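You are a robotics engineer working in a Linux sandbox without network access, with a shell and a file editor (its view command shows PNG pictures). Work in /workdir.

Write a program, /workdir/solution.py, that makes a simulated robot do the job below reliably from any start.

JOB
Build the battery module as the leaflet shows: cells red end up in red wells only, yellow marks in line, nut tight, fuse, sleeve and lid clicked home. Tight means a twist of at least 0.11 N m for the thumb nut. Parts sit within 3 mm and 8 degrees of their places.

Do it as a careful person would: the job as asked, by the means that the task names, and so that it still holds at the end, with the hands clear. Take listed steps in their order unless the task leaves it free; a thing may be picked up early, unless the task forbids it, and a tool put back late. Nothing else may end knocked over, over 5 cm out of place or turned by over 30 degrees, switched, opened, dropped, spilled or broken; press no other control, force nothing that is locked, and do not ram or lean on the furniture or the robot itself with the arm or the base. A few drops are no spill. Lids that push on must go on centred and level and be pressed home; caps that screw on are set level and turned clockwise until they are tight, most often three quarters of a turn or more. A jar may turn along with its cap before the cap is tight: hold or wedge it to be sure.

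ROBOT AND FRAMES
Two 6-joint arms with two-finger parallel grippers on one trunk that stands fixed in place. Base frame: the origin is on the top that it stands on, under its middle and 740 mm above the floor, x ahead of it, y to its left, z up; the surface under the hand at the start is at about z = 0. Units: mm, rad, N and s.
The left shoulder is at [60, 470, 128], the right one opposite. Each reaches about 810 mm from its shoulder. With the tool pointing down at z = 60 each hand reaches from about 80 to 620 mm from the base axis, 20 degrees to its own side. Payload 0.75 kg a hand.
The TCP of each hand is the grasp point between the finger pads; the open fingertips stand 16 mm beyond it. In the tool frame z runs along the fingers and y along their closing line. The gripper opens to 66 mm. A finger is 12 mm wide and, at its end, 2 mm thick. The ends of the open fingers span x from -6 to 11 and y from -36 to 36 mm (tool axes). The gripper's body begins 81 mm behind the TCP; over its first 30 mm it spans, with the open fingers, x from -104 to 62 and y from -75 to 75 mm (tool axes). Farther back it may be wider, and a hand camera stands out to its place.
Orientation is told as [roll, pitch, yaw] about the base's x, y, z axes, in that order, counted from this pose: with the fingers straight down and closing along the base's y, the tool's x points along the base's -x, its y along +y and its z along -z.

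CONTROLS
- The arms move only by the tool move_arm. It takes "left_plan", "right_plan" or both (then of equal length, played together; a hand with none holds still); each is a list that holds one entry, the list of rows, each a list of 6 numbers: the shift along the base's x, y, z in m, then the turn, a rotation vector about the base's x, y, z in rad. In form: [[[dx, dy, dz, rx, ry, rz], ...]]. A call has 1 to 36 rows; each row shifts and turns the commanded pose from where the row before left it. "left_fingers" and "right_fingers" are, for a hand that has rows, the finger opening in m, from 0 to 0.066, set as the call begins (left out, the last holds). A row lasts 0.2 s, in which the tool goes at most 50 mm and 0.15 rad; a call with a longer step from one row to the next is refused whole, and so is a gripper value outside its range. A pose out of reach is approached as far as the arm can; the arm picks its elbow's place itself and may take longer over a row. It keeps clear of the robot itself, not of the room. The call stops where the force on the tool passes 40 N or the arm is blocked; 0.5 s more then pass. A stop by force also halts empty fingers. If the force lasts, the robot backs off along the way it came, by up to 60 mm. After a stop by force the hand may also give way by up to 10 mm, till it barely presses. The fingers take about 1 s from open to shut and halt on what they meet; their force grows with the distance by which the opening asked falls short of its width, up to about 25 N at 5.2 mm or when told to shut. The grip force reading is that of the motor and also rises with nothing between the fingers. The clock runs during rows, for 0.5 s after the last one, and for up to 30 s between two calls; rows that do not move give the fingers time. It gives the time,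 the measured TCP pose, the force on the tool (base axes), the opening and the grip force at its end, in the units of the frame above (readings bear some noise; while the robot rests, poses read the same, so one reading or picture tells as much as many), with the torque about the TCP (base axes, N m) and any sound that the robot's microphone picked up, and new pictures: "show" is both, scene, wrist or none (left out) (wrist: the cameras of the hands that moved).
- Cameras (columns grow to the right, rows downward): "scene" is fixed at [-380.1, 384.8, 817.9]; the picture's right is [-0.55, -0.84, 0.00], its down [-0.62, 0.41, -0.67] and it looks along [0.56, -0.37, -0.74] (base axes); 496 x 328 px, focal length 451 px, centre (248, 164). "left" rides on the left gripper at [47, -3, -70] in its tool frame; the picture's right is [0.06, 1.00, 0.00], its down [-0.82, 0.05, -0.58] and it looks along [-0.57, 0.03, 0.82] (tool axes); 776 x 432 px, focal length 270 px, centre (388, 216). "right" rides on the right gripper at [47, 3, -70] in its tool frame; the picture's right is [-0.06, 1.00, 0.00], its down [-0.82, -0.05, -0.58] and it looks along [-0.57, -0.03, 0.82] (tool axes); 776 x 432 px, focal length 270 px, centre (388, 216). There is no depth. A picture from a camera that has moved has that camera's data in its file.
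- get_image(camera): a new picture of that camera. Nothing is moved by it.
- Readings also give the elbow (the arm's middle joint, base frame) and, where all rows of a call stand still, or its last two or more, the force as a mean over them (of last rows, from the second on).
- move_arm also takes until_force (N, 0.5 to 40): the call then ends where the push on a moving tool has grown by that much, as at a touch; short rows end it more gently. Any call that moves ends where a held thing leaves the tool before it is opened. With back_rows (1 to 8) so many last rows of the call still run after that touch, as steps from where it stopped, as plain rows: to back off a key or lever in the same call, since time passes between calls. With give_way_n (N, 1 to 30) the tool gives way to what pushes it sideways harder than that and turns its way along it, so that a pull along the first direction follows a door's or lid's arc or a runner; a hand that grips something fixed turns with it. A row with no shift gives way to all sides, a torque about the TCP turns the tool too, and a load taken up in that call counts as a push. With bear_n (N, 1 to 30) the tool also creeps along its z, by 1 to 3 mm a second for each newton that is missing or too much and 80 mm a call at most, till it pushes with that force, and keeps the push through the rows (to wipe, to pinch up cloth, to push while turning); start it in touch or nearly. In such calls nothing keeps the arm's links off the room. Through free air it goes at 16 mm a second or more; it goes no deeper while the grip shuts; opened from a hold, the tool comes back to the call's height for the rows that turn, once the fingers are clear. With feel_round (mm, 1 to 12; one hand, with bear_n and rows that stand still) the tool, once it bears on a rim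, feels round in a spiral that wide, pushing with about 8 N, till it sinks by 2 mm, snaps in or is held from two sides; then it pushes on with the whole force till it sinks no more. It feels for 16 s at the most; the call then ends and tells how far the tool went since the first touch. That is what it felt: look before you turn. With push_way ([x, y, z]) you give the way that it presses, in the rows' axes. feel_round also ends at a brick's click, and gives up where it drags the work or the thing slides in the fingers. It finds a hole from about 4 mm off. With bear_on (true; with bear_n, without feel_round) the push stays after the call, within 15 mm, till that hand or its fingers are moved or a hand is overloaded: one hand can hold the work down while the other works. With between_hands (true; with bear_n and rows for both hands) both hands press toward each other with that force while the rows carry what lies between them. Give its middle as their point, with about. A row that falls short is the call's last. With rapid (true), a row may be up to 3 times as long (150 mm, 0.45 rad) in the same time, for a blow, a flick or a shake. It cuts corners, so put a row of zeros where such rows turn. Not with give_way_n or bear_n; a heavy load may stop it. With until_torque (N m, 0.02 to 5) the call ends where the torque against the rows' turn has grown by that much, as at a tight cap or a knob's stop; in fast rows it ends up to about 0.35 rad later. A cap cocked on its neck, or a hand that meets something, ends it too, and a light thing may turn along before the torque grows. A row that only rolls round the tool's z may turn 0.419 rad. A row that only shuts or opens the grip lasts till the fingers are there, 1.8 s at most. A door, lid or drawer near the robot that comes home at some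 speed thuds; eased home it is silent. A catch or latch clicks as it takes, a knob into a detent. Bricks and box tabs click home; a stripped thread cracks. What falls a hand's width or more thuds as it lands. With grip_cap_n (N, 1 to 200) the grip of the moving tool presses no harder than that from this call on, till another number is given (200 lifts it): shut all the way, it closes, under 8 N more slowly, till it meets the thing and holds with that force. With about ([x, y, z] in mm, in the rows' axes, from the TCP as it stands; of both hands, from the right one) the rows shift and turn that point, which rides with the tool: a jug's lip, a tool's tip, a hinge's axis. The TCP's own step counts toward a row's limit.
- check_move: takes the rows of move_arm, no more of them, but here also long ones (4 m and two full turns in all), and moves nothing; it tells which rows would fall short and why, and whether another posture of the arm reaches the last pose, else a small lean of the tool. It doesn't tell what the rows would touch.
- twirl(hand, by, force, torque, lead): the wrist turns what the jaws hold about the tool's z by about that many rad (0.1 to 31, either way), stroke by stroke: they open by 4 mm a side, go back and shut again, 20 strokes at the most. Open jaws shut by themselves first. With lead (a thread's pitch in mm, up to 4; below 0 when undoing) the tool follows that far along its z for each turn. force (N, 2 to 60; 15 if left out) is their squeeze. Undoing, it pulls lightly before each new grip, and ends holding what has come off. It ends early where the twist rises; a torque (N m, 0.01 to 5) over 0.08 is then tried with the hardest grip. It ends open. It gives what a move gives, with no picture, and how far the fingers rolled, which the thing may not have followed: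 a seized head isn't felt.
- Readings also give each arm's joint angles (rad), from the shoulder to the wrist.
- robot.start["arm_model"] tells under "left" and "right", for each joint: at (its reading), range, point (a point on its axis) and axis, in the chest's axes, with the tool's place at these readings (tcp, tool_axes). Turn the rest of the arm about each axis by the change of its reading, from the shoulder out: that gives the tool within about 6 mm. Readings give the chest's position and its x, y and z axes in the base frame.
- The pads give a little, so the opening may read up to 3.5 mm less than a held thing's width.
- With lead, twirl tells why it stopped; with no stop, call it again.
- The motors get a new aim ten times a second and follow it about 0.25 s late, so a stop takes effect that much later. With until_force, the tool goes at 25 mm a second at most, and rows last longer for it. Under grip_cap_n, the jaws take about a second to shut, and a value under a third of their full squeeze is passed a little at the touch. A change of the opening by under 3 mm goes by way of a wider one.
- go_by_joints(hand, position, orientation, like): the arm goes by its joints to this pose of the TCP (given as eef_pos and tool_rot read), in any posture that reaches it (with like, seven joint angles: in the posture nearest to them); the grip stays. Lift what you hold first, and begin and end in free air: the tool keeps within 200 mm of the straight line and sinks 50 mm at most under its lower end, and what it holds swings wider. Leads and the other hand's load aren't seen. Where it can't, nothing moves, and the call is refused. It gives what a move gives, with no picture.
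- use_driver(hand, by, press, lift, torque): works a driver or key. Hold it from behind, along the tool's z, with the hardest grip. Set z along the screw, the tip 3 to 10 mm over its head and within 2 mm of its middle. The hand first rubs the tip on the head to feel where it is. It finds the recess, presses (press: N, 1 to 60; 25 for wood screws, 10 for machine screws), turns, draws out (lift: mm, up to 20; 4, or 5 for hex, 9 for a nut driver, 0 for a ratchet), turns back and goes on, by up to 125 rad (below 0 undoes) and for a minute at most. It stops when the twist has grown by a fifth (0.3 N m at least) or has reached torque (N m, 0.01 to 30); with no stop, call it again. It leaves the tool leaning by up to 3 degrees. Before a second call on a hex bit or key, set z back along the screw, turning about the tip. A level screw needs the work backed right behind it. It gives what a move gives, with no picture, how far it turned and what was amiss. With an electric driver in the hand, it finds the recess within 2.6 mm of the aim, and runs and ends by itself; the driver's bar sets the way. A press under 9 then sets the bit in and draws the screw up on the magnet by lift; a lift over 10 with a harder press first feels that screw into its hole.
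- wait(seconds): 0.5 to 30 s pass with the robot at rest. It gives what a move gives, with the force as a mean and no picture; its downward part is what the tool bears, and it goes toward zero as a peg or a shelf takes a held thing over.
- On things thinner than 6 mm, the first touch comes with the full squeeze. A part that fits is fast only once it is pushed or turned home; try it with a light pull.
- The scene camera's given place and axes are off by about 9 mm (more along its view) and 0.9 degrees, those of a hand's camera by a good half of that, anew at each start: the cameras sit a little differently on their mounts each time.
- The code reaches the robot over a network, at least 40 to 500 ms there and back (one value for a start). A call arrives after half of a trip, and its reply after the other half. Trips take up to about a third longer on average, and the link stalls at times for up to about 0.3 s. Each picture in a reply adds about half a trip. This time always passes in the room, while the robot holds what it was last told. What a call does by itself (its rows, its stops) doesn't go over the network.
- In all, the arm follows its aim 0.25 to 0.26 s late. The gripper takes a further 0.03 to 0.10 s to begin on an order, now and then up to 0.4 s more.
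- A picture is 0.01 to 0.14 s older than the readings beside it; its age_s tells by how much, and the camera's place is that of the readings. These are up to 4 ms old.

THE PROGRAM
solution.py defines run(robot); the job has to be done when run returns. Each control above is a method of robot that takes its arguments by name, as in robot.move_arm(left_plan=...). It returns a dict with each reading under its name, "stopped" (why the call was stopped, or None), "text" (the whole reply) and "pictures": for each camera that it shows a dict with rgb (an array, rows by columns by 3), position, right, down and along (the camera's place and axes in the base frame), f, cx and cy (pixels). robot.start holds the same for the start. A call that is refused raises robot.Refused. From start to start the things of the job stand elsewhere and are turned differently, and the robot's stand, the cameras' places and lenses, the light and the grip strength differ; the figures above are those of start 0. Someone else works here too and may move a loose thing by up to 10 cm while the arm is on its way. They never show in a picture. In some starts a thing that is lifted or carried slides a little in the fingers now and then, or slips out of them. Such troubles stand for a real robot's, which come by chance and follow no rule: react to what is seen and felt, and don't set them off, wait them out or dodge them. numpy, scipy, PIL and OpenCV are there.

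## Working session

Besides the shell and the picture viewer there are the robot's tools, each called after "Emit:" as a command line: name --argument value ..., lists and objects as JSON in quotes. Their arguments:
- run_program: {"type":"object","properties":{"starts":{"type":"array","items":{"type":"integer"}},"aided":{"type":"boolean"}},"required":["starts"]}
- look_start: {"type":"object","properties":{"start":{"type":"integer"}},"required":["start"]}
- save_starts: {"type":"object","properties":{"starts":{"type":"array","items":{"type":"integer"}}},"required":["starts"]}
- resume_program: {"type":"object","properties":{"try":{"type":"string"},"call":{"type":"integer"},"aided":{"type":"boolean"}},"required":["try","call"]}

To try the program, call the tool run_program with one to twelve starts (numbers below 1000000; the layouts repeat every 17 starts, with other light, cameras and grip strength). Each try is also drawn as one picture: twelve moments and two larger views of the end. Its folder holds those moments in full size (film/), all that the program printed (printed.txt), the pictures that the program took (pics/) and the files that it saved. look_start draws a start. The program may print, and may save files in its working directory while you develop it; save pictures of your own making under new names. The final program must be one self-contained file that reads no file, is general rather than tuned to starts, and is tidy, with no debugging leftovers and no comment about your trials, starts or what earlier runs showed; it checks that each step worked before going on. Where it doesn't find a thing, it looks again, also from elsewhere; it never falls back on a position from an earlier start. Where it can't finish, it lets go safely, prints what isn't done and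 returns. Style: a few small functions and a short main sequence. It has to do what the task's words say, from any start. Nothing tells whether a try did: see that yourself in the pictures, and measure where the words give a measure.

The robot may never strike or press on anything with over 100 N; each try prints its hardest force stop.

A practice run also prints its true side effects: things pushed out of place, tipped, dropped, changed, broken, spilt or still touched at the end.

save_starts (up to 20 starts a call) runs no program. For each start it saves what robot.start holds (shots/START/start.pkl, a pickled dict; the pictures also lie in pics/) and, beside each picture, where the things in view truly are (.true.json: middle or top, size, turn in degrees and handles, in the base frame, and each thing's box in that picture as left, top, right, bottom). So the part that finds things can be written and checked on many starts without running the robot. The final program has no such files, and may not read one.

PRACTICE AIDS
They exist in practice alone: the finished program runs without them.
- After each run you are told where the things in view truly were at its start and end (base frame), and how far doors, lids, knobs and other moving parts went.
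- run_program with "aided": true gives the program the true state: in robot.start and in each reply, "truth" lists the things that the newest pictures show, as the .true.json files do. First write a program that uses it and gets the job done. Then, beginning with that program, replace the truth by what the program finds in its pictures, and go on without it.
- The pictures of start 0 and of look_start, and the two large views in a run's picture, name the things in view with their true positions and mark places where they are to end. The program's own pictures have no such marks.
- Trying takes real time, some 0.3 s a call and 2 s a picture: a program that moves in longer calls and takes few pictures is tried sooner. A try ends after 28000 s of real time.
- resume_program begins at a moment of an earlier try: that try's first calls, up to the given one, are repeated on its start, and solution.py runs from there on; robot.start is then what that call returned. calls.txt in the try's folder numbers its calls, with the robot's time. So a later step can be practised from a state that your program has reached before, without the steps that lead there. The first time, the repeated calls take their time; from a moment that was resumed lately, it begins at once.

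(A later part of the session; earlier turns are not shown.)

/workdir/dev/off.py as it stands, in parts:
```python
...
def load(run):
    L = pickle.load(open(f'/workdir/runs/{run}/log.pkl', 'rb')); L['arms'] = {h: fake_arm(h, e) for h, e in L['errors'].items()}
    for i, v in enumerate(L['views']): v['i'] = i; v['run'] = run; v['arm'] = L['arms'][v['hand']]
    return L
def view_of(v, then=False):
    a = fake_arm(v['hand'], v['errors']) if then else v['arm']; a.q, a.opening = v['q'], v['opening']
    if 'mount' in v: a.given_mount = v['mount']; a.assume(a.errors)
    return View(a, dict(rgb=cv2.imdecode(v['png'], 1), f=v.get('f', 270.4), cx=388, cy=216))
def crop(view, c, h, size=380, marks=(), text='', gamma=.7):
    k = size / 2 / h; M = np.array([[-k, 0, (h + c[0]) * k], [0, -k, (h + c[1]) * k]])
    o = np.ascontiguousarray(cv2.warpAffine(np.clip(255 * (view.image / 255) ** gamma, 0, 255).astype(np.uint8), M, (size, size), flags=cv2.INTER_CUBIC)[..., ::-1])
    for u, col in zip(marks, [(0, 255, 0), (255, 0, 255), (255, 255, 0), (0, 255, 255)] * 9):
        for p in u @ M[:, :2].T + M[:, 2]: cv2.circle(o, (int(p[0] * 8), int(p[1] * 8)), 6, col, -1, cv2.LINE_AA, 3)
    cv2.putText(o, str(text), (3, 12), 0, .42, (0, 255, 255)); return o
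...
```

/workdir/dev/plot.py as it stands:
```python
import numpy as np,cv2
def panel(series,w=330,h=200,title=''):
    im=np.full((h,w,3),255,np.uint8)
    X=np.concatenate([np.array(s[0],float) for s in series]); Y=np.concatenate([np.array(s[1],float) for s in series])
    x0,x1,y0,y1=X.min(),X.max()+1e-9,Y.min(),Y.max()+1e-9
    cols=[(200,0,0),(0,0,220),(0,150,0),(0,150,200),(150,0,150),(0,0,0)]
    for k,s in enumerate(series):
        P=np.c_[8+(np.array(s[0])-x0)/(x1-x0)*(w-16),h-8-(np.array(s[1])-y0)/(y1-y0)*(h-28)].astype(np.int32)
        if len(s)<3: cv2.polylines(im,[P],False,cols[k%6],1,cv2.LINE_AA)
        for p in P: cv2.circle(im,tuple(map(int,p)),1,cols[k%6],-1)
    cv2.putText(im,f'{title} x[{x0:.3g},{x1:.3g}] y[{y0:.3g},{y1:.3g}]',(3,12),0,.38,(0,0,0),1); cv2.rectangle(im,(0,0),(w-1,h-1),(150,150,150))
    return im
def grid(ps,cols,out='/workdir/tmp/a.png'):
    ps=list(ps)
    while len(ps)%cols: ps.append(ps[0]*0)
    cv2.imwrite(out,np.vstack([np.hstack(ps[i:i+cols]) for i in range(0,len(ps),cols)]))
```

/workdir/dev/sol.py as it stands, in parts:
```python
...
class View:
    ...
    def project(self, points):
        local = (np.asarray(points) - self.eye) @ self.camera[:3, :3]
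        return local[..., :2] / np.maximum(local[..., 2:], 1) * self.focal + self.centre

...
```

```bash
cd /workdir && for f in dev/debug.py dev/off.py dev/c1.py dev/c3.py dev/par.sh dev/show.py dev/moved.py dev/mont.py exp/base.py exp/aid.py exp/e4.py exp/e6.py; do echo "#### $f"; cat $f; done
```

```text
#### dev/debug.py

# ======== debug hooks
import pickle, time, traceback, sys
np.set_printoptions(suppress=True, precision=1, linewidth=170)
LOG = []; TAG = ['']; TRUTH = {}
def remember(reply):
    by = {}
    for t in reply.get('truth') or []: by.setdefault(t['name'], []).append(t)
    TRUTH.update(by)
_look = Arm.look
def look_logged(self):
    reply = self.robot.get_image(camera=self.hand); remember(reply)
    p = reply['pictures'][self.hand]
    self.q = inverse(inv(self.shoulder) @ camera_pose(p) @ inv(self.given_mount))
    view = View(self, p); view.number = len(LOG)
    LOG.append(dict(f=p['f'], mount=self.given_mount, tag=TAG[0], hand=self.hand, q=self.q, opening=self.opening, errors=self.errors.copy(), png=cv2.imencode('.png', p['rgb'])[1], truth=reply.get('truth'), fits=[]))
    return view
Arm.look = look_logged
def dump(**more): pickle.dump(dict(views=LOG, **more), open('log.pkl', 'wb'))
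NOTES = open('notes.txt', 'w', buffering=1)
def say(*a): print(*a, file=NOTES)
_send = Arm.send; _fit = seek_shape; _read = Arm.read; CALLS = [0]
def short(T): return np.r_[T[:3, 3], np.degrees(Rotation.from_matrix(T[:3, :3]).as_euler('xyz'))]
def caller(skip=('send_logged', 'send', 'push', 'follow', 'read_logged', 'steer', 'fit_logged', 'sight', 'sight_load')):
    f = sys._getframe(1)
    while f.f_code.co_name in skip: f = f.f_back
    return f.f_code.co_name
def read_logged(self, reply):
    _read(self, reply); h = self.hand
    if not hasattr(self, 'stand'): return
    extra = {k: v for k, v in reply.items() if not k.startswith(('left_', 'right_', 'chest', 'left joints', 'right joints')) and k not in ('clock', 'text', 'pictures', 'truth', 'arm_model', 'stops so far') and v}
    say(f"  {CALLS[0]} {h[0]} {caller():10}", short(self.tool @ pointing(0)), 'F', np.array(reply[h + '_wrist_force']), 'w', self.opening, extra or '')
def fit_logged(views, shape, guess, *a, **k):
    f = _fit(views, shape, guess, *a, **k); name = next((k[:-6] for k, v in globals().items() if v is shape), 'other')
    if caller() not in QUIET:
        LOG[views[0].number]['fits'].append((name, guess, f.pose, f.share))
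        say(f"    v{views[0].number} fit {name} {f.share:.2f} n{f.count}", short(f.pose), 'd', between(guess, f.pose) / MILLI)
    return f
QUIET = set()
Arm.read = read_logged; seek_shape = fit_logged
class Counted:
    def __init__(self, robot): self._r = robot
    def __getattr__(self, k):
        v = getattr(self._r, k)
        if k in ('start', 'Refused'): return v
        def call(**kw): CALLS[0] += 1; return v(**kw)
        return call
#### dev/off.py
"""offline helpers: load logged views with the current src"""
import sys, os, pickle, time
os.system('cd /workdir; cat src/*.py > dev/sol.py'); sys.path.insert(0, '/workdir/dev')
from sol import *; import sol
from plot import grid, panel
np.set_printoptions(suppress=True, precision=1, linewidth=170)
def fake_arm(hand, errors):
    a = Arm.__new__(Arm); a.hand = hand; a.side = 1 if hand == 'left' else -1; a.shoulder = shift(60, 470 * a.side, 128); a.sightings = []
    a.given_mount = turn_z(-0.06 * a.side) @ shift(47.2, 0, -70) @ turn_y(np.radians(-35)) @ turn_z(np.pi / 2)
    n = len(Arm.ERROR_SPREAD); a.assume(np.r_[errors, np.zeros(n)][:n]); return a
def load(run):
    L = pickle.load(open(f'/workdir/runs/{run}/log.pkl', 'rb')); L['arms'] = {h: fake_arm(h, e) for h, e in L['errors'].items()}
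    for i, v in enumerate(L['views']): v['i'] = i; v['run'] = run; v['arm'] = L['arms'][v['hand']]
    return L
def view_of(v, then=False):
    a = fake_arm(v['hand'], v['errors']) if then else v['arm']; a.q, a.opening = v['q'], v['opening']
    if 'mount' in v: a.given_mount = v['mount']; a.assume(a.errors)
    return View(a, dict(rgb=cv2.imdecode(v['png'], 1), f=v.get('f', 270.4), cx=388, cy=216))
def crop(view, c, h, size=380, marks=(), text='', gamma=.7):
    k = size / 2 / h; M = np.array([[-k, 0, (h + c[0]) * k], [0, -k, (h + c[1]) * k]])
    o = np.ascontiguousarray(cv2.warpAffine(np.clip(255 * (view.image / 255) ** gamma, 0, 255).astype(np.uint8), M, (size, size), flags=cv2.INTER_CUBIC)[..., ::-1])
    for u, col in zip(marks, [(0, 255, 0), (255, 0, 255), (255, 255, 0), (0, 255, 255)] * 9):
        for p in u @ M[:, :2].T + M[:, 2]: cv2.circle(o, (int(p[0] * 8), int(p[1] * 8)), 6, col, -1, cv2.LINE_AA, 3)
    cv2.putText(o, str(text), (3, 12), 0, .42, (0, 255, 255)); return o
def overlay(view, items, size=380, text='', pad=12):
    S = [placed(m, X) for m, X in items]
    U = [view.project(view.outline(s, view.fingers + sum([o for o in S if o is not s], []))[0]) for s in S]
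    A = np.clip(view.project(edges_of(S[0], view.eye)[0]), 0, [776, 432])
    return crop(view, (A.min(0) + A.max(0)) / 2, (A.max(0) - A.min(0)).max() / 2 + pad, size, U, text)

def bundle(make, par, obs, free, rounds=3, spread=(3, 3, 1.5, 20, 20, 100), reaches=(4, 2), least=.3):
    """obs: dicts with V, X (guess); adds fit"""
    for rd in range(rounds):
        H = np.eye(len(free)) * .3; g = np.zeros(len(free)); model = make(par); alt = [make({**par, k: par[k] + .001}) for k in free]
        for o in obs:
            V = o['V']; sp = np.array(o.get('spread', spread), float); oth = o.get('others', [])
            f = o['fit'] = V.fit(o.get('wrap', list)(model), o['X'], sp, oth, reaches, start=o['fit'].pose if 'fit' in o else None)
            if f.share < least: continue
            X = f.pose; S = placed(o.get('wrap', list)(model), X); P, n, paints = V.outline(S, V.fingers + oth); A = edges_of(S, V.eye)[0]; i = cdist(P, A).argmin(1)
            tgt, found = V.trace(V.project(P), n, paints, reaches[0]); e = ((tgt - V.project(P)) * n).sum(1); loc = carry(inv(V.camera), P)
            gw = (np.c_[n, -(n * loc[:, :2]).sum(1) / loc[:, 2]] * V.focal / loc[:, 2:]) @ V.camera[:3, :3].T; go = gw @ X[:3, :3]; J = np.c_[go, np.cross(carry(inv(X), P), go)]
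            K = []
            for m in alt:
                B = edges_of(placed(o.get('wrap', list)(m), X), V.eye)[0]; K.append(((B[i] - P) * gw).sum(1) / .001 if len(B) == len(A) else 0 * e)
            K = np.stack(K, 1); w = found / (1 + (e / (reaches[0] / 2)) ** 2); T = np.diag(1 / (sp * MILLI) ** 2); Ai = inv(J.T @ (w[:, None] * J) + T); B = K.T @ (w[:, None] * J)
            H += K.T @ (w[:, None] * K) - B @ Ai @ B.T; g += K.T @ (w * e) - B @ Ai @ (J.T @ (w * e) - T @ between(o['X'], X))
        for k, d in zip(free, np.linalg.solve(H, g)): par[k] += np.clip(d, -2, 2)
    print('share', np.round([o['fit'].share for o in obs], 2).tolist()); print({k: round(float(v), 2) for k, v in par.items()}); return par

def judged(view, shape, X, others=(), size=400, text='', reach=2, pad=14):
    """green: edge found within 1 px; magenta: not"""
    S = placed(shape, X); P, n, paints = view.outline(S, view.fingers + list(others)); U = view.project(P)
    A = np.clip(view.project(edges_of(S, view.eye)[0]), 0, [776, 432])
    if len(U): t, found = view.trace(U, n, paints, reach); good = found & (norm(t - U, axis=1) < 1)
    else: good = np.zeros(0, bool)
    return crop(view, (A.min(0) + A.max(0)) / 2, (A.max(0) - A.min(0)).max() / 2 + pad, size, [U[good], U[~good]], f'{text} {good.mean():.2f} n{good.sum()}')

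def surveyed(run):
    L = load(run); C = pickle.load(open(f'/workdir/tmp/cal_{run}.pkl', 'rb'))
    for h, a in L['arms'].items(): a.assume(C['errors'][h])
    T = {}
    for v in L['views']:
        for t in v['truth']: T[t['name'], tuple(np.array(t['centre']) // 3)] = t
    U = []
    for t in T.values():
        if not any(u['name'] == t['name'] and norm(np.subtract(u['centre'], t['centre'])) < 6 for u in U): U.append(t)
    return L, [view_of(v) for v in L['views']], C['foot'], U
#### dev/c1.py
"""offline calibration of recorded sweeps -> tmp/sv_RUN.pkl"""
from off import *
for run in sys.argv[1:]:
    L=load(run); t0=time.time(); V=[view_of(v) for v in L['views']]; arms=L['arms']
    c=L['truth']['module foot'][0]['centre']
    foot=find_foot([V[i] for i in (0,1,2,3,8,9,10,11)]); print(run,c,foot[:2,3],heading(foot[:,0]).round(3),round(time.time()-t0))
    for view in V[16:]+V[:16]: learn_from(view,foot)
    for a in arms.values():
        for view in [v for v in V if v.arm is a][4:8]:
            view.locate(); view.fingers=[]; f=fit_shape([view],fingers(view.opening),view.tool,np.array([3,3,5,10,10,30]),reaches=(24,12,6,3,2))
            print('  fingers',round(f.share,2),f.count,between(view.tool,f.pose)/MILLI)
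            if f.share>.6: a.note(view,f,True)
        a.calibrate(foot)
    l,r=(arms[h].stand[:3,3] for h in ('left','right'))
    foot=inv(shift(*(l+r)[:2]/2)@turn_z(heading(l-r)-np.pi/2)@shift(-60))@foot
    for a in arms.values():
        a.calibrate(foot); print(' ',len(a.sightings),a.errors, np.std([between(foot,a.tool_at(q)@a.mount@s)/MILLI for q,s,w in a.sightings if q is not None],0))
    print('  foot',foot[:2,3],heading(foot[:,0]).round(3),round(time.time()-t0))
    pickle.dump(dict(errors={h:a.errors for h,a in arms.items()},foot=foot),open(f'../tmp/cal_{run}.pkl','wb'))
#### dev/c3.py
from off import *
KINDS = {'module sleeve': SLEEVE,'battery cell': CELL, 'link plate': PLATE, 'control board': BOARD, 'module lid': LID,'thumb nut': NUT,'contact pillar': PILLAR,  'pink fuse': FUSE }
_fa=sol.find_at; TR=[]
def fa(views,kind,point,*a):
    f=_fa(views,kind,point,*a); TR.append((point,f)); return f
sol.find_at=fa
for run in sys.argv[1:]:
    L,V,foot,T=surveyed(run); known=[Part(FOOT,foot)]; print(run)
    if os.environ.get('SWEEP'): V=V[:16]
    for name,kind in KINDS.items():
        t0=time.time(); TR.clear(); ts=[t for t in T if t['name']==name]
        ps=find_parts(V,kind,len(ts),known); known+=ps; out=[]
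        for p in ps:
            t=min(ts,key=lambda t:norm(p.middle[:2]-t['centre'][:2])); f=[f for _,f in TR if f.pose is p.pose][0]; d=p.middle[:2]-t['centre'][:2]
            tilt=np.degrees(np.arccos(np.clip(p.pose[2,2],-1,1))); yaw=(np.degrees(heading(p.pose[:,0]))-t['yaw']-90+180)%360-180; z=edges_of(p.solids,1e4*UP)[0][:,2].min()-t['foot_top_z'][0]
            out.append(f"{f.share:.2f}"+(f" BAD{p.middle}" if norm(d)>14 else '')+(f" z{z:.0f}" if abs(z)>3 else '')+(f" tilt{tilt:.0f}/{t['tilt']}" if abs(tilt-t['tilt'])>3 or t['tilt']%180 else '')+(f" yaw{yaw:.0f}" if len(kind.turns)<4 else ''))
        print(f"  {kind.name[:6]} {len(ps)}/{len(ts)} {time.time()-t0:.0f}s",'; '.join(out),'| rejected',[round(float(f.share),2) for _,f in TR if not any(f.pose is p.pose for p in ps)])
#### dev/par.sh
#!/bin/bash
# par.sh script run... : two at a time
export OMP_NUM_THREADS=1 OPENBLAS_NUM_THREADS=1; s=$1; shift
printf '%s\n' "$@" | xargs -P2 -I{} sh -c "python $s {} > ../tmp/out_{} 2>&1"; for r in "$@"; do cat ../tmp/out_$r; done
#### dev/show.py
"""show.py run kind view... : logged fits with judged edge points"""
from off import *
L=load(sys.argv[1]); V=L['views']; P=[]; name=sys.argv[2]
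for i in map(int,sys.argv[3:]):
    v=V[i]; view=view_of(v,True)
    g,X,sh=[f for f in v['fits'] if f[0]==name][-1][1:4]
    P.append(judged(view,getattr(sol,name+'_SHAPE'),X,text=i,size=330))
grid(P,min(4,len(P)))
#### dev/moved.py
"""moved.py run : when things' truth changed"""
from off import *
L=load(sys.argv[1]); last={}
for v in L['views']:
    for t in v['truth'] or []:
        if t['name'] in ('battery cell','contact pillar'): continue
        if t['name'] in last and norm(np.array(t['centre'])-last[t['name']][0])>3: print(t['name'],last[t['name']],'->',t['centre'],v['i'],v['tag'],v['hand'])
        last[t['name']]=(t['centre'],v['i'])
#### dev/mont.py
import sys,cv2,numpy as np
# usage: mont.py out cols scale rot180 files...
out,cols,scale,rot=sys.argv[1],int(sys.argv[2]),float(sys.argv[3]),int(sys.argv[4])
ims=[]
for f in sys.argv[5:]:
    crop=None
    if ':' in f:
        f,c=f.split(':'); crop=list(map(int,c.split(',')))
    im=cv2.imread(f)
    if crop: im=im[crop[1]:crop[3],crop[0]:crop[2]]
    if rot: im=im[::-1,::-1]
    im=cv2.resize(im,None,fx=scale,fy=scale,interpolation=cv2.INTER_CUBIC if scale>1 else cv2.INTER_AREA)
    cv2.putText(im,f.split('/')[-1][:-4],(3,12),0,0.45,(0,255,255),1)
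    ims.append(im)
h=max(i.shape[0] for i in ims); w=max(i.shape[1] for i in ims)
ims=[np.pad(i,((0,h-i.shape[0]),(0,w-i.shape[1]),(0,0))) for i in ims]
while len(ims)%cols: ims.append(ims[0]*0)
cv2.imwrite(out,np.vstack([np.hstack(ims[i:i+cols]) for i in range(0,len(ims),cols)]))
#### exp/base.py

def facing(arm, target, distance, yaw, lean, aside=0):
    """tool pose whose camera looks at the target through the free upper half of its picture"""
    turn = pointing(yaw, lean); camera = turn @ arm.mount
    way = camera[:3, :3] @ [0, -0.3, 1]
    return shift(*(np.array(target) - distance * way / norm(way) - camera[:3, 3])) @ turn
def go(arm, pose, **kw):
    q = arm.joints_for(pose)
    if not within_limits(q): say('skip', TAG, q); return False
    try: arm.follow(arm.swing(arm.q, q), **kw)
    except Trouble as e: say('trouble', TAG, e)
    return True
def park0(arm): go(arm, shift(300, 440 * arm.side, 260) @ pointing(-.1 * arm.side, .2))
def calib(robot):
    remember(robot.start)
    arms = [Arm(robot, h) for h in ('left', 'right')]
    for arm in arms: park0(arm)
    foot = None
    for arm in arms:
        TAG[0] = 'cal'
        go(arm, facing(arm, [260, 0, 30], 340, -arm.side * 1.15, .5)); view = arm.look()
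        c = TRUTH['module foot'][0]['centre']; foot = shift(c[0] + 4, c[1]); out = heading(foot[:3, 3] - arm.shoulder[:3, 3])
        for k, (d, yaw, lean) in enumerate([(300, 0, .3), (270, 0, .7), (260, .8, .5), (260, 1.5, .25), (260, 0, 0), (260, -1.5, .25), (260, -.8, .5), (400, 0, .8)]):
            if not go(arm, facing(arm, foot[:3, 3] + 30 * UP, d, out + yaw, lean), opening=(66, 66, 40, 20)[k % 4]): continue
            view = arm.look(); guess = foot
            fit = view.seek(FOOT_SHAPE, guess, np.array([20, 20, 20, 100, 100, 100]), scatter(foot, np.array([60, 60, 0, 0, 0, 0])), blur=3)
            say(arm.hand, k, round(fit.share, 2), fit.count, between(foot, fit.pose) / MILLI, arm.tool[2, 3].round())
            if fit.share > .5: arm.note(view, fit); arm.calibrate(foot)
        say(arm.errors)
        arm.grip(66); park0(arm)
    return arms, foot

def true_posts(skip=None):
    P = []
    for name, ts in TRUTH.items():
        for t in ts:
            c = t['centre']; top = t['foot_top_z'][1]
            if t is skip: continue
            if name == 'leaflet':
                M = shift(c[0], c[1]) @ turn_z(np.radians(t['yaw'] + 90))
                P += [(*carry(M, [x, y, 0])[:2], 12, 10 + 2 * (x + 75)) for x in range(-75, 70, 15) for y in range(-210, 211, 20)]
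            elif name in ('cell board', 'parts board', 'ring binder'):
                M = shift(c[0], c[1]) @ turn_z(np.radians(t['yaw'])); a, b = t['size'][0] / 2 - 12, t['size'][1] / 2 - 12
                P += [(*carry(M, [x, y, 0])[:2], 14, top) for x in np.linspace(-a, a, 9) for y in np.linspace(-b, b, 7)]
            else: P.append((c[0], c[1], max(t['size'][:2]) / 2, top))
    return np.array(P, float)
def travel_t(arm, goal, load=(), **kw):
    body = np.vstack([hand_points(arm.opening), *load])
    arm.follow(route(arm, goal, body, true_posts()), **kw)
#### exp/aid.py

KINDS = {'battery cell': CELL, 'link plate': PLATE, 'contact pillar': PILLAR, 'control board': BOARD, 'thumb nut': NUT, 'pink fuse': FUSE, 'module sleeve': SLEEVE, 'module lid': LID}
SEEN = {}
def remember(reply):
    for t in reply.get('truth') or []: SEEN[t['name'], tuple(t['centre'])] = t; TRUTH[t['name']] = [u for k, u in SEEN.items() if k[0] == t['name']]
def tpose(t):
    X = shift(*t['centre'][:2], t['foot_top_z'][0]) @ turn_z(np.radians(t['yaw'] + 90))
    return X @ overturned(70) if t['tilt'] > 170 else X
def aided_bench(robot):
    bench = Bench(robot); bench.arms, foot = calib(robot); bench.built = [Part(FOOT, foot)]
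    for arm in bench.arms:
        for yaw in (1.6, 1.0, .3, -.4)[:3 + (arm.side < 0)]:
            TAG[0] = 'survey'; go(arm, arm.shoulder @ turn_z(-arm.side * yaw) @ shift(370, 0, 130) @ pointing(0, .55)); view = arm.look()
            f = view.fit(FOOT_SHAPE, foot, np.array([20, 20, 20, 100, 100, 100]))
            if f.share > .55 and f.count > 120: arm.note(view, f)
        view.fingers = []; arm.note(view, view.fit(fingers(arm.opening), view.tool, np.array([3, 3, 5, 10, 10, 30]), reaches=(16, 8, 4, 2)), True); arm.calibrate(foot)
    bench.loose = [Part(KINDS[n], tpose(t)) for n in KINDS for t in TRUTH.get(n, [])]
    for n in KINDS: TRUTH.pop(n, 0)
    TRUTH.pop('module foot')
    for x, y, r, top in true_posts(): stamp(bench.fixed, [Rod('black', 0, top if top != 16 else 8, r, (x, y))])
    return bench
def save(bench, name):
    pickle.dump(dict(calls=CALLS[0], fixed=bench.fixed, arms=[{k: v for k, v in a.__dict__.items() if k not in ('robot', 'reply')} for a in bench.arms], loose=[(p.kind.name, p.pose) for p in bench.loose], built=[(p.kind.name, p.pose) for p in bench.built]), open(f'state_{name}.pkl', 'wb'))
#### exp/e4.py
def run(robot):
    robot = Counted(robot)
    try:
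        bench = aided_bench(robot)
        for n, step in enumerate(STEPS):
            TAG[0] = f'{n}'; say('== step', n, step.kind.name); host = bench.host(step); t = time.time()
            cands = [p for p in bench.loose if p.kind is step.kind and p.pose[2, 2] * step.place[2, 2] > 0]
            part = min(cands, key=lambda p: norm((p.pose - host.pose)[:2, 3]))
            plan = best_transfer(bench.arms, bench.room(part), step.kind, part.pose, host.pose @ step.place, step.entry + 26)
            say('plan', plan.cost, time.time() - t)
            if plan.arm is None: break
            arm = plan.arm; place = inv(host.pose) @ plan.goal
            for attempt in range(3):
                before = part.pose
                pick(bench, part, plan)
                if arm.opening > plan.grip.width - 3: break
                say('slipped'); part.pose = before
                try: arm.grip(50)
                except Trouble: arm.grip(50)
            drop = max(0, bench.room(part).overlap(carry(plan.goal @ inv(arm.held), hand_points(plan.grip.width + 6)), HAND_MARGINS)) * (step.kind is CELL)
            stop = drop or {'thumb nut': 10, 'fuse': 2, 'sleeve': 2, 'lid': 2}.get(step.kind.name, -4)
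            seat = insert(bench, arm, part, step, place, stop)
            say('seated', arm.tool[:3, 3] - seat, 'drop', drop)
            if step.kind is NUT:
                glide(arm, seat, 2, 0); arm.look()
                for k in range(4):
                    r = robot.twirl(hand=arm.hand, by=12, force=15, torque=.15, lead=1); arm.read(r); say(r['text'][:200], r['text'][-300:]); arm.look()
                arm.anchor()
            if step.force:
                glide(arm, seat - 9 * UP, 2, 0, 25); arm.look()
            while arm.upthrust > 5: arm.push(2 * UP)
            arm.grip(plan.grip.width + 6); arm.steer(25 * UP); arm.push(25 * UP, 15, opening=66)
            bench.loose.remove(part); bench.built.append(part); part.pose = host.pose @ place
            sight(bench, arm.look(), part, np.array([1, 1, 4, 20, 20, 50]))
            say('truth', [(t['name'], t['centre'], t['yaw'], t['tilt'], t['foot_top_z']) for t in LOG[-1]['truth'] if KINDS.get(t['name']) is step.kind and norm(np.array(t['centre'][:2]) - part.pose[:2, 3]) < 12])
    except Exception: traceback.print_exc(file=sys.stdout)
    dump(errors={a.hand: a.errors for a in bench.arms}, truth=TRUTH)
#### exp/e6.py
def run(robot):
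    robot = Counted(robot); remember(robot.start); bench = Bench(robot)
    try:
        TAG[0] = 'sweep'
        for arm in bench.arms[::-1]: sweep(arm)
        c = TRUTH['module foot'][0]['centre']; TAG[0] = 'cal'
        for arm in bench.arms:
            home = arm.tool
            for pose in vantages(bench, arm, np.array([c[0] + 4, c[1], 30])): glance(arm, pose)
            arm.follow(arm.swing(arm.q, arm.joints_for(home)))
    except Exception: traceback.print_exc(file=sys.stdout)
    dump(errors={a.hand: a.errors for a in bench.arms}, truth=TRUTH)
```

```bash
cd /workdir && ls runs | tr '\n' ' ' && cat dev/list.py && cd dev && python - <<'E'
from off import *
for run in ['009_start0','009_start7','009_start13']:
    try: L=load(run)
    except Exception as e: print(run,e); continue
    print(run,[(v['i'],v['tag']) for v in L['views'] if 'lid' in v['tag'] or 'sleeve' in v['tag']])
E
python - <<'E'
import json,glob
f=sorted(glob.glob('/workdir/shots/0/pics/*.true.json'))
for g in f:
    for t in json.load(open(g)) if isinstance(json.load(open(g)),list) else json.load(open(g)).get('things',[]):
        if t['name'] in('module lid','module sleeve','thumb nut','pink fuse','control board','link plate'): print(g[-20:],t)
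E
```

```text
002_start1 003_start13 004_start11 004_start6 005_start0 005_start13 005_start9 006_start12 007_start13 008_start13 008_start8 009_start0 009_start12 009_start7 010_start13 011_start0 012_start0 013_start0 014_start0 015_start0 016_start0 016_start13 017_start0 017_start13 017_start7 018_start1 018_start14 018_start16 018_start2 018_start5 018_start9 import json,pickle,numpy as np
AB={'battery cell':'c','link plate':'PL','contact pillar':'pi','control board':'BD','thumb nut':'NU','pink fuse':'FU','module sleeve':'SL','module lid':'LID','module foot':'FOOT','cell board':'cb','parts board':'pb','leaflet':'lf'}
def things(s):
    out={}
    for c in ('scene','left','right'):
        for t in json.load(open(f'/workdir/shots/{s}/pics/000_{c}.true.json'))['things']: out[(t['name'],tuple(t['centre']))]=t
    return list(out.values())
if __name__=='__main__':
  for s in range(17):
    print(s,' '.join(f"{AB.get(t['name'],t['name'])}({t['centre'][0]:.0f},{t['centre'][1]:.0f}"+(f",{t['yaw']:.0f}" if t['name'] in('link plate','control board','module sleeve','leaflet') else '')+')' for t in sorted(things(s),key=lambda t:t['name']) if not(t['name']=='battery cell' and t['centre'][2]>40)))
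009_start0 [(73, 'module lid'), (74, 'module lid'), (75, 'module lid'), (76, 'module lid'), (77, 'module lid'), (78, 'module lid'), (79, 'module lid'), (80, 'module lid'), (81, 'module sleeve'), (82, 'module sleeve'), (83, 'module sleeve'), (84, 'module sleeve'), (85, 'module sleeve'), (86, 'module sleeve'), (87, 'module sleeve'), (88, 'module sleeve')]
009_start7 [(66, 'module lid'), (67, 'module lid'), (68, 'module lid'), (69, 'module lid'), (70, 'module lid'), (71, 'module lid'), (72, 'module lid'), (73, 'module lid'), (74, 'module sleeve'), (75, 'module sleeve'), (76, 'module sleeve'), (77, 'module sleeve'), (78, 'module sleeve')]
009_start13 [Errno 2] No such file or directory: '/workdir/runs/009_start13/log.pkl'
s/000_left.true.json {'name': 'link plate', 'centre': [76.0, -181.0, 25.0], 'size': [76.0, 76.0, 50.0], 'yaw': 12.0, 'tilt': 0, 'foot_top_z': [0.0, 50.0]}
s/000_left.true.json {'name': 'control board', 'centre': [304.0, -422.0, 8.0], 'size': [74.0, 55.0, 15.0], 'yaw': -164.0, 'tilt': 0, 'foot_top_z': [0.0, 15.0]}
s/000_left.true.json {'name': 'pink fuse', 'centre': [443.0, -184.0, 12.0], 'size': [12.0, 14.0, 24.0], 'yaw': -112.0, 'tilt': 0, 'foot_top_z': [0.0, 24.0], 'box': [107, 175, 129, 192]}
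s/000_left.true.json {'name': 'module sleeve', 'centre': [329.0, -214.0, 68.0], 'size': [86.0, 86.0, 135.0], 'yaw': -82.0, 'tilt': 0, 'foot_top_z': [0.0, 135.0], 'box': [0, 61, 102, 139]}
s/000_left.true.json {'name': 'module lid', 'centre': [388.0, -405.0, 8.0], 'size': [86.0, 86.0, 15.0], 'yaw': 49.0, 'tilt': 0, 'foot_top_z': [0.0, 15.0]}
/000_right.true.json {'name': 'link plate', 'centre': [76.0, -181.0, 25.0], 'size': [76.0, 76.0, 50.0], 'yaw': 12.0, 'tilt': 0, 'foot_top_z': [0.0, 50.0]}
/000_right.true.json {'name': 'control board', 'centre': [304.0, -422.0, 8.0], 'size': [74.0, 55.0, 15.0], 'yaw': -164.0, 'tilt': 0, 'foot_top_z': [0.0, 15.0], 'box': [0, 112, 16, 141]}
/000_right.true.json {'name': 'pink fuse', 'centre': [443.0, -184.0, 12.0], 'size': [12.0, 14.0, 24.0], 'yaw': -112.0, 'tilt': 0, 'foot_top_z': [0.0, 24.0]}
/000_right.true.json {'name': 'module sleeve', 'centre': [329.0, -214.0, 68.0], 'size': [86.0, 86.0, 135.0], 'yaw': -82.0, 'tilt': 0, 'foot_top_z': [0.0, 135.0], 'box': [0, 80, 229, 236]}
/000_right.true.json {'name': 'module lid', 'centre': [388.0, -405.0, 8.0], 'size': [86.0, 86.0, 15.0], 'yaw': 49.0, 'tilt': 0, 'foot_top_z': [0.0, 15.0]}
/000_scene.true.json {'name': 'link plate', 'centre': [76.0, -181.0, 25.0], 'size': [76.0, 76.0, 50.0], 'yaw': 12.0, 'tilt': 0, 'foot_top_z': [0.0, 50.0], 'box': [342, 171, 363, 193]}
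/000_scene.true.json {'name': 'control board', 'centre': [304.0, -422.0, 8.0], 'size': [74.0, 55.0, 15.0], 'yaw': -164.0, 'tilt': 0, 'foot_top_z': [0.0, 15.0], 'box': [343, 84, 370, 103]}
/000_scene.true.json {'name': 'pink fuse', 'centre': [443.0, -184.0, 12.0], 'size': [12.0, 14.0, 24.0], 'yaw': -112.0, 'tilt': 0, 'foot_top_z': [0.0, 24.0], 'box': [256, 89, 261, 99]}
/000_scene.true.json {'name': 'module sleeve', 'centre': [329.0, -214.0, 68.0], 'size': [86.0, 86.0, 135.0], 'yaw': -82.0, 'tilt': 0, 'foot_top_z': [0.0, 135.0], 'box': [276, 65, 313, 127]}
/000_scene.true.json {'name': 'module lid', 'centre': [388.0, -405.0, 8.0], 'size': [86.0, 86.0, 15.0], 'yaw': 49.0, 'tilt': 0, 'foot_top_z': [0.0, 15.0], 'box': [317, 69, 347, 90]}
```

```bash
cd /workdir/dev && cat plot.py && python - <<'E'
from off import *
L=load('009_start0'); P=[]
for i in (73,75,77,79):
    v=L['views'][i]; view=view_of(v)
    P.append(crop(view,view.project([388,-405,8]),75,300,text=i))
grid(P,4)
E
```

```text
import numpy as np,cv2
def panel(series,w=330,h=200,title=''):
    im=np.full((h,w,3),255,np.uint8)
    X=np.concatenate([np.array(s[0],float) for s in series]); Y=np.concatenate([np.array(s[1],float) for s in series])
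    x0,x1,y0,y1=X.min(),X.max()+1e-9,Y.min(),Y.max()+1e-9
    cols=[(200,0,0),(0,0,220),(0,150,0),(0,150,200),(150,0,150),(0,0,0)]
    for k,s in enumerate(series):
        P=np.c_[8+(np.array(s[0])-x0)/(x1-x0)*(w-16),h-8-(np.array(s[1])-y0)/(y1-y0)*(h-28)].astype(np.int32)
        if len(s)<3: cv2.polylines(im,[P],False,cols[k%6],1,cv2.LINE_AA)
        for p in P: cv2.circle(im,tuple(map(int,p)),1,cols[k%6],-1)
    cv2.putText(im,f'{title} x[{x0:.3g},{x1:.3g}] y[{y0:.3g},{y1:.3g}]',(3,12),0,.38,(0,0,0),1); cv2.rectangle(im,(0,0),(w-1,h-1),(150,150,150))
    return im
def grid(ps,cols,out='/workdir/tmp/a.png'):
    ps=list(ps)
    while len(ps)%cols: ps.append(ps[0]*0)
    cv2.imwrite(out,np.vstack([np.hstack(ps[i:i+cols]) for i in range(0,len(ps),cols)]))
```

View /workdir/tmp/a.png

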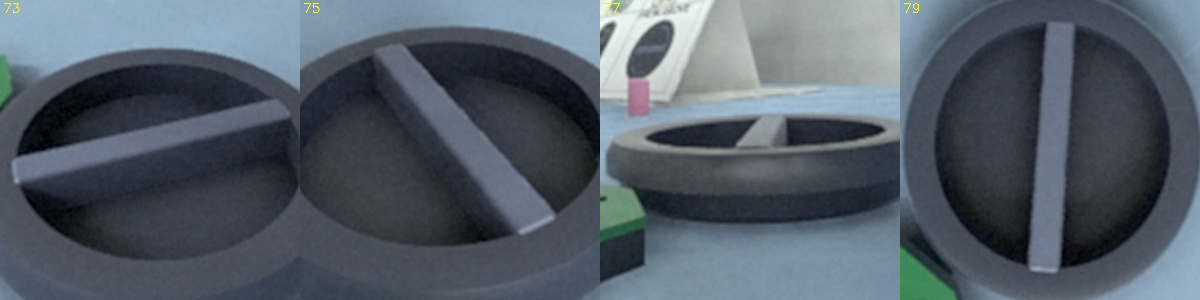

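```bash
ls -la /workdir/tmp/a.png
```

```text
-rw-r--r-- 1 agent agent 408939 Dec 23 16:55 /workdir/tmp/a.png
```

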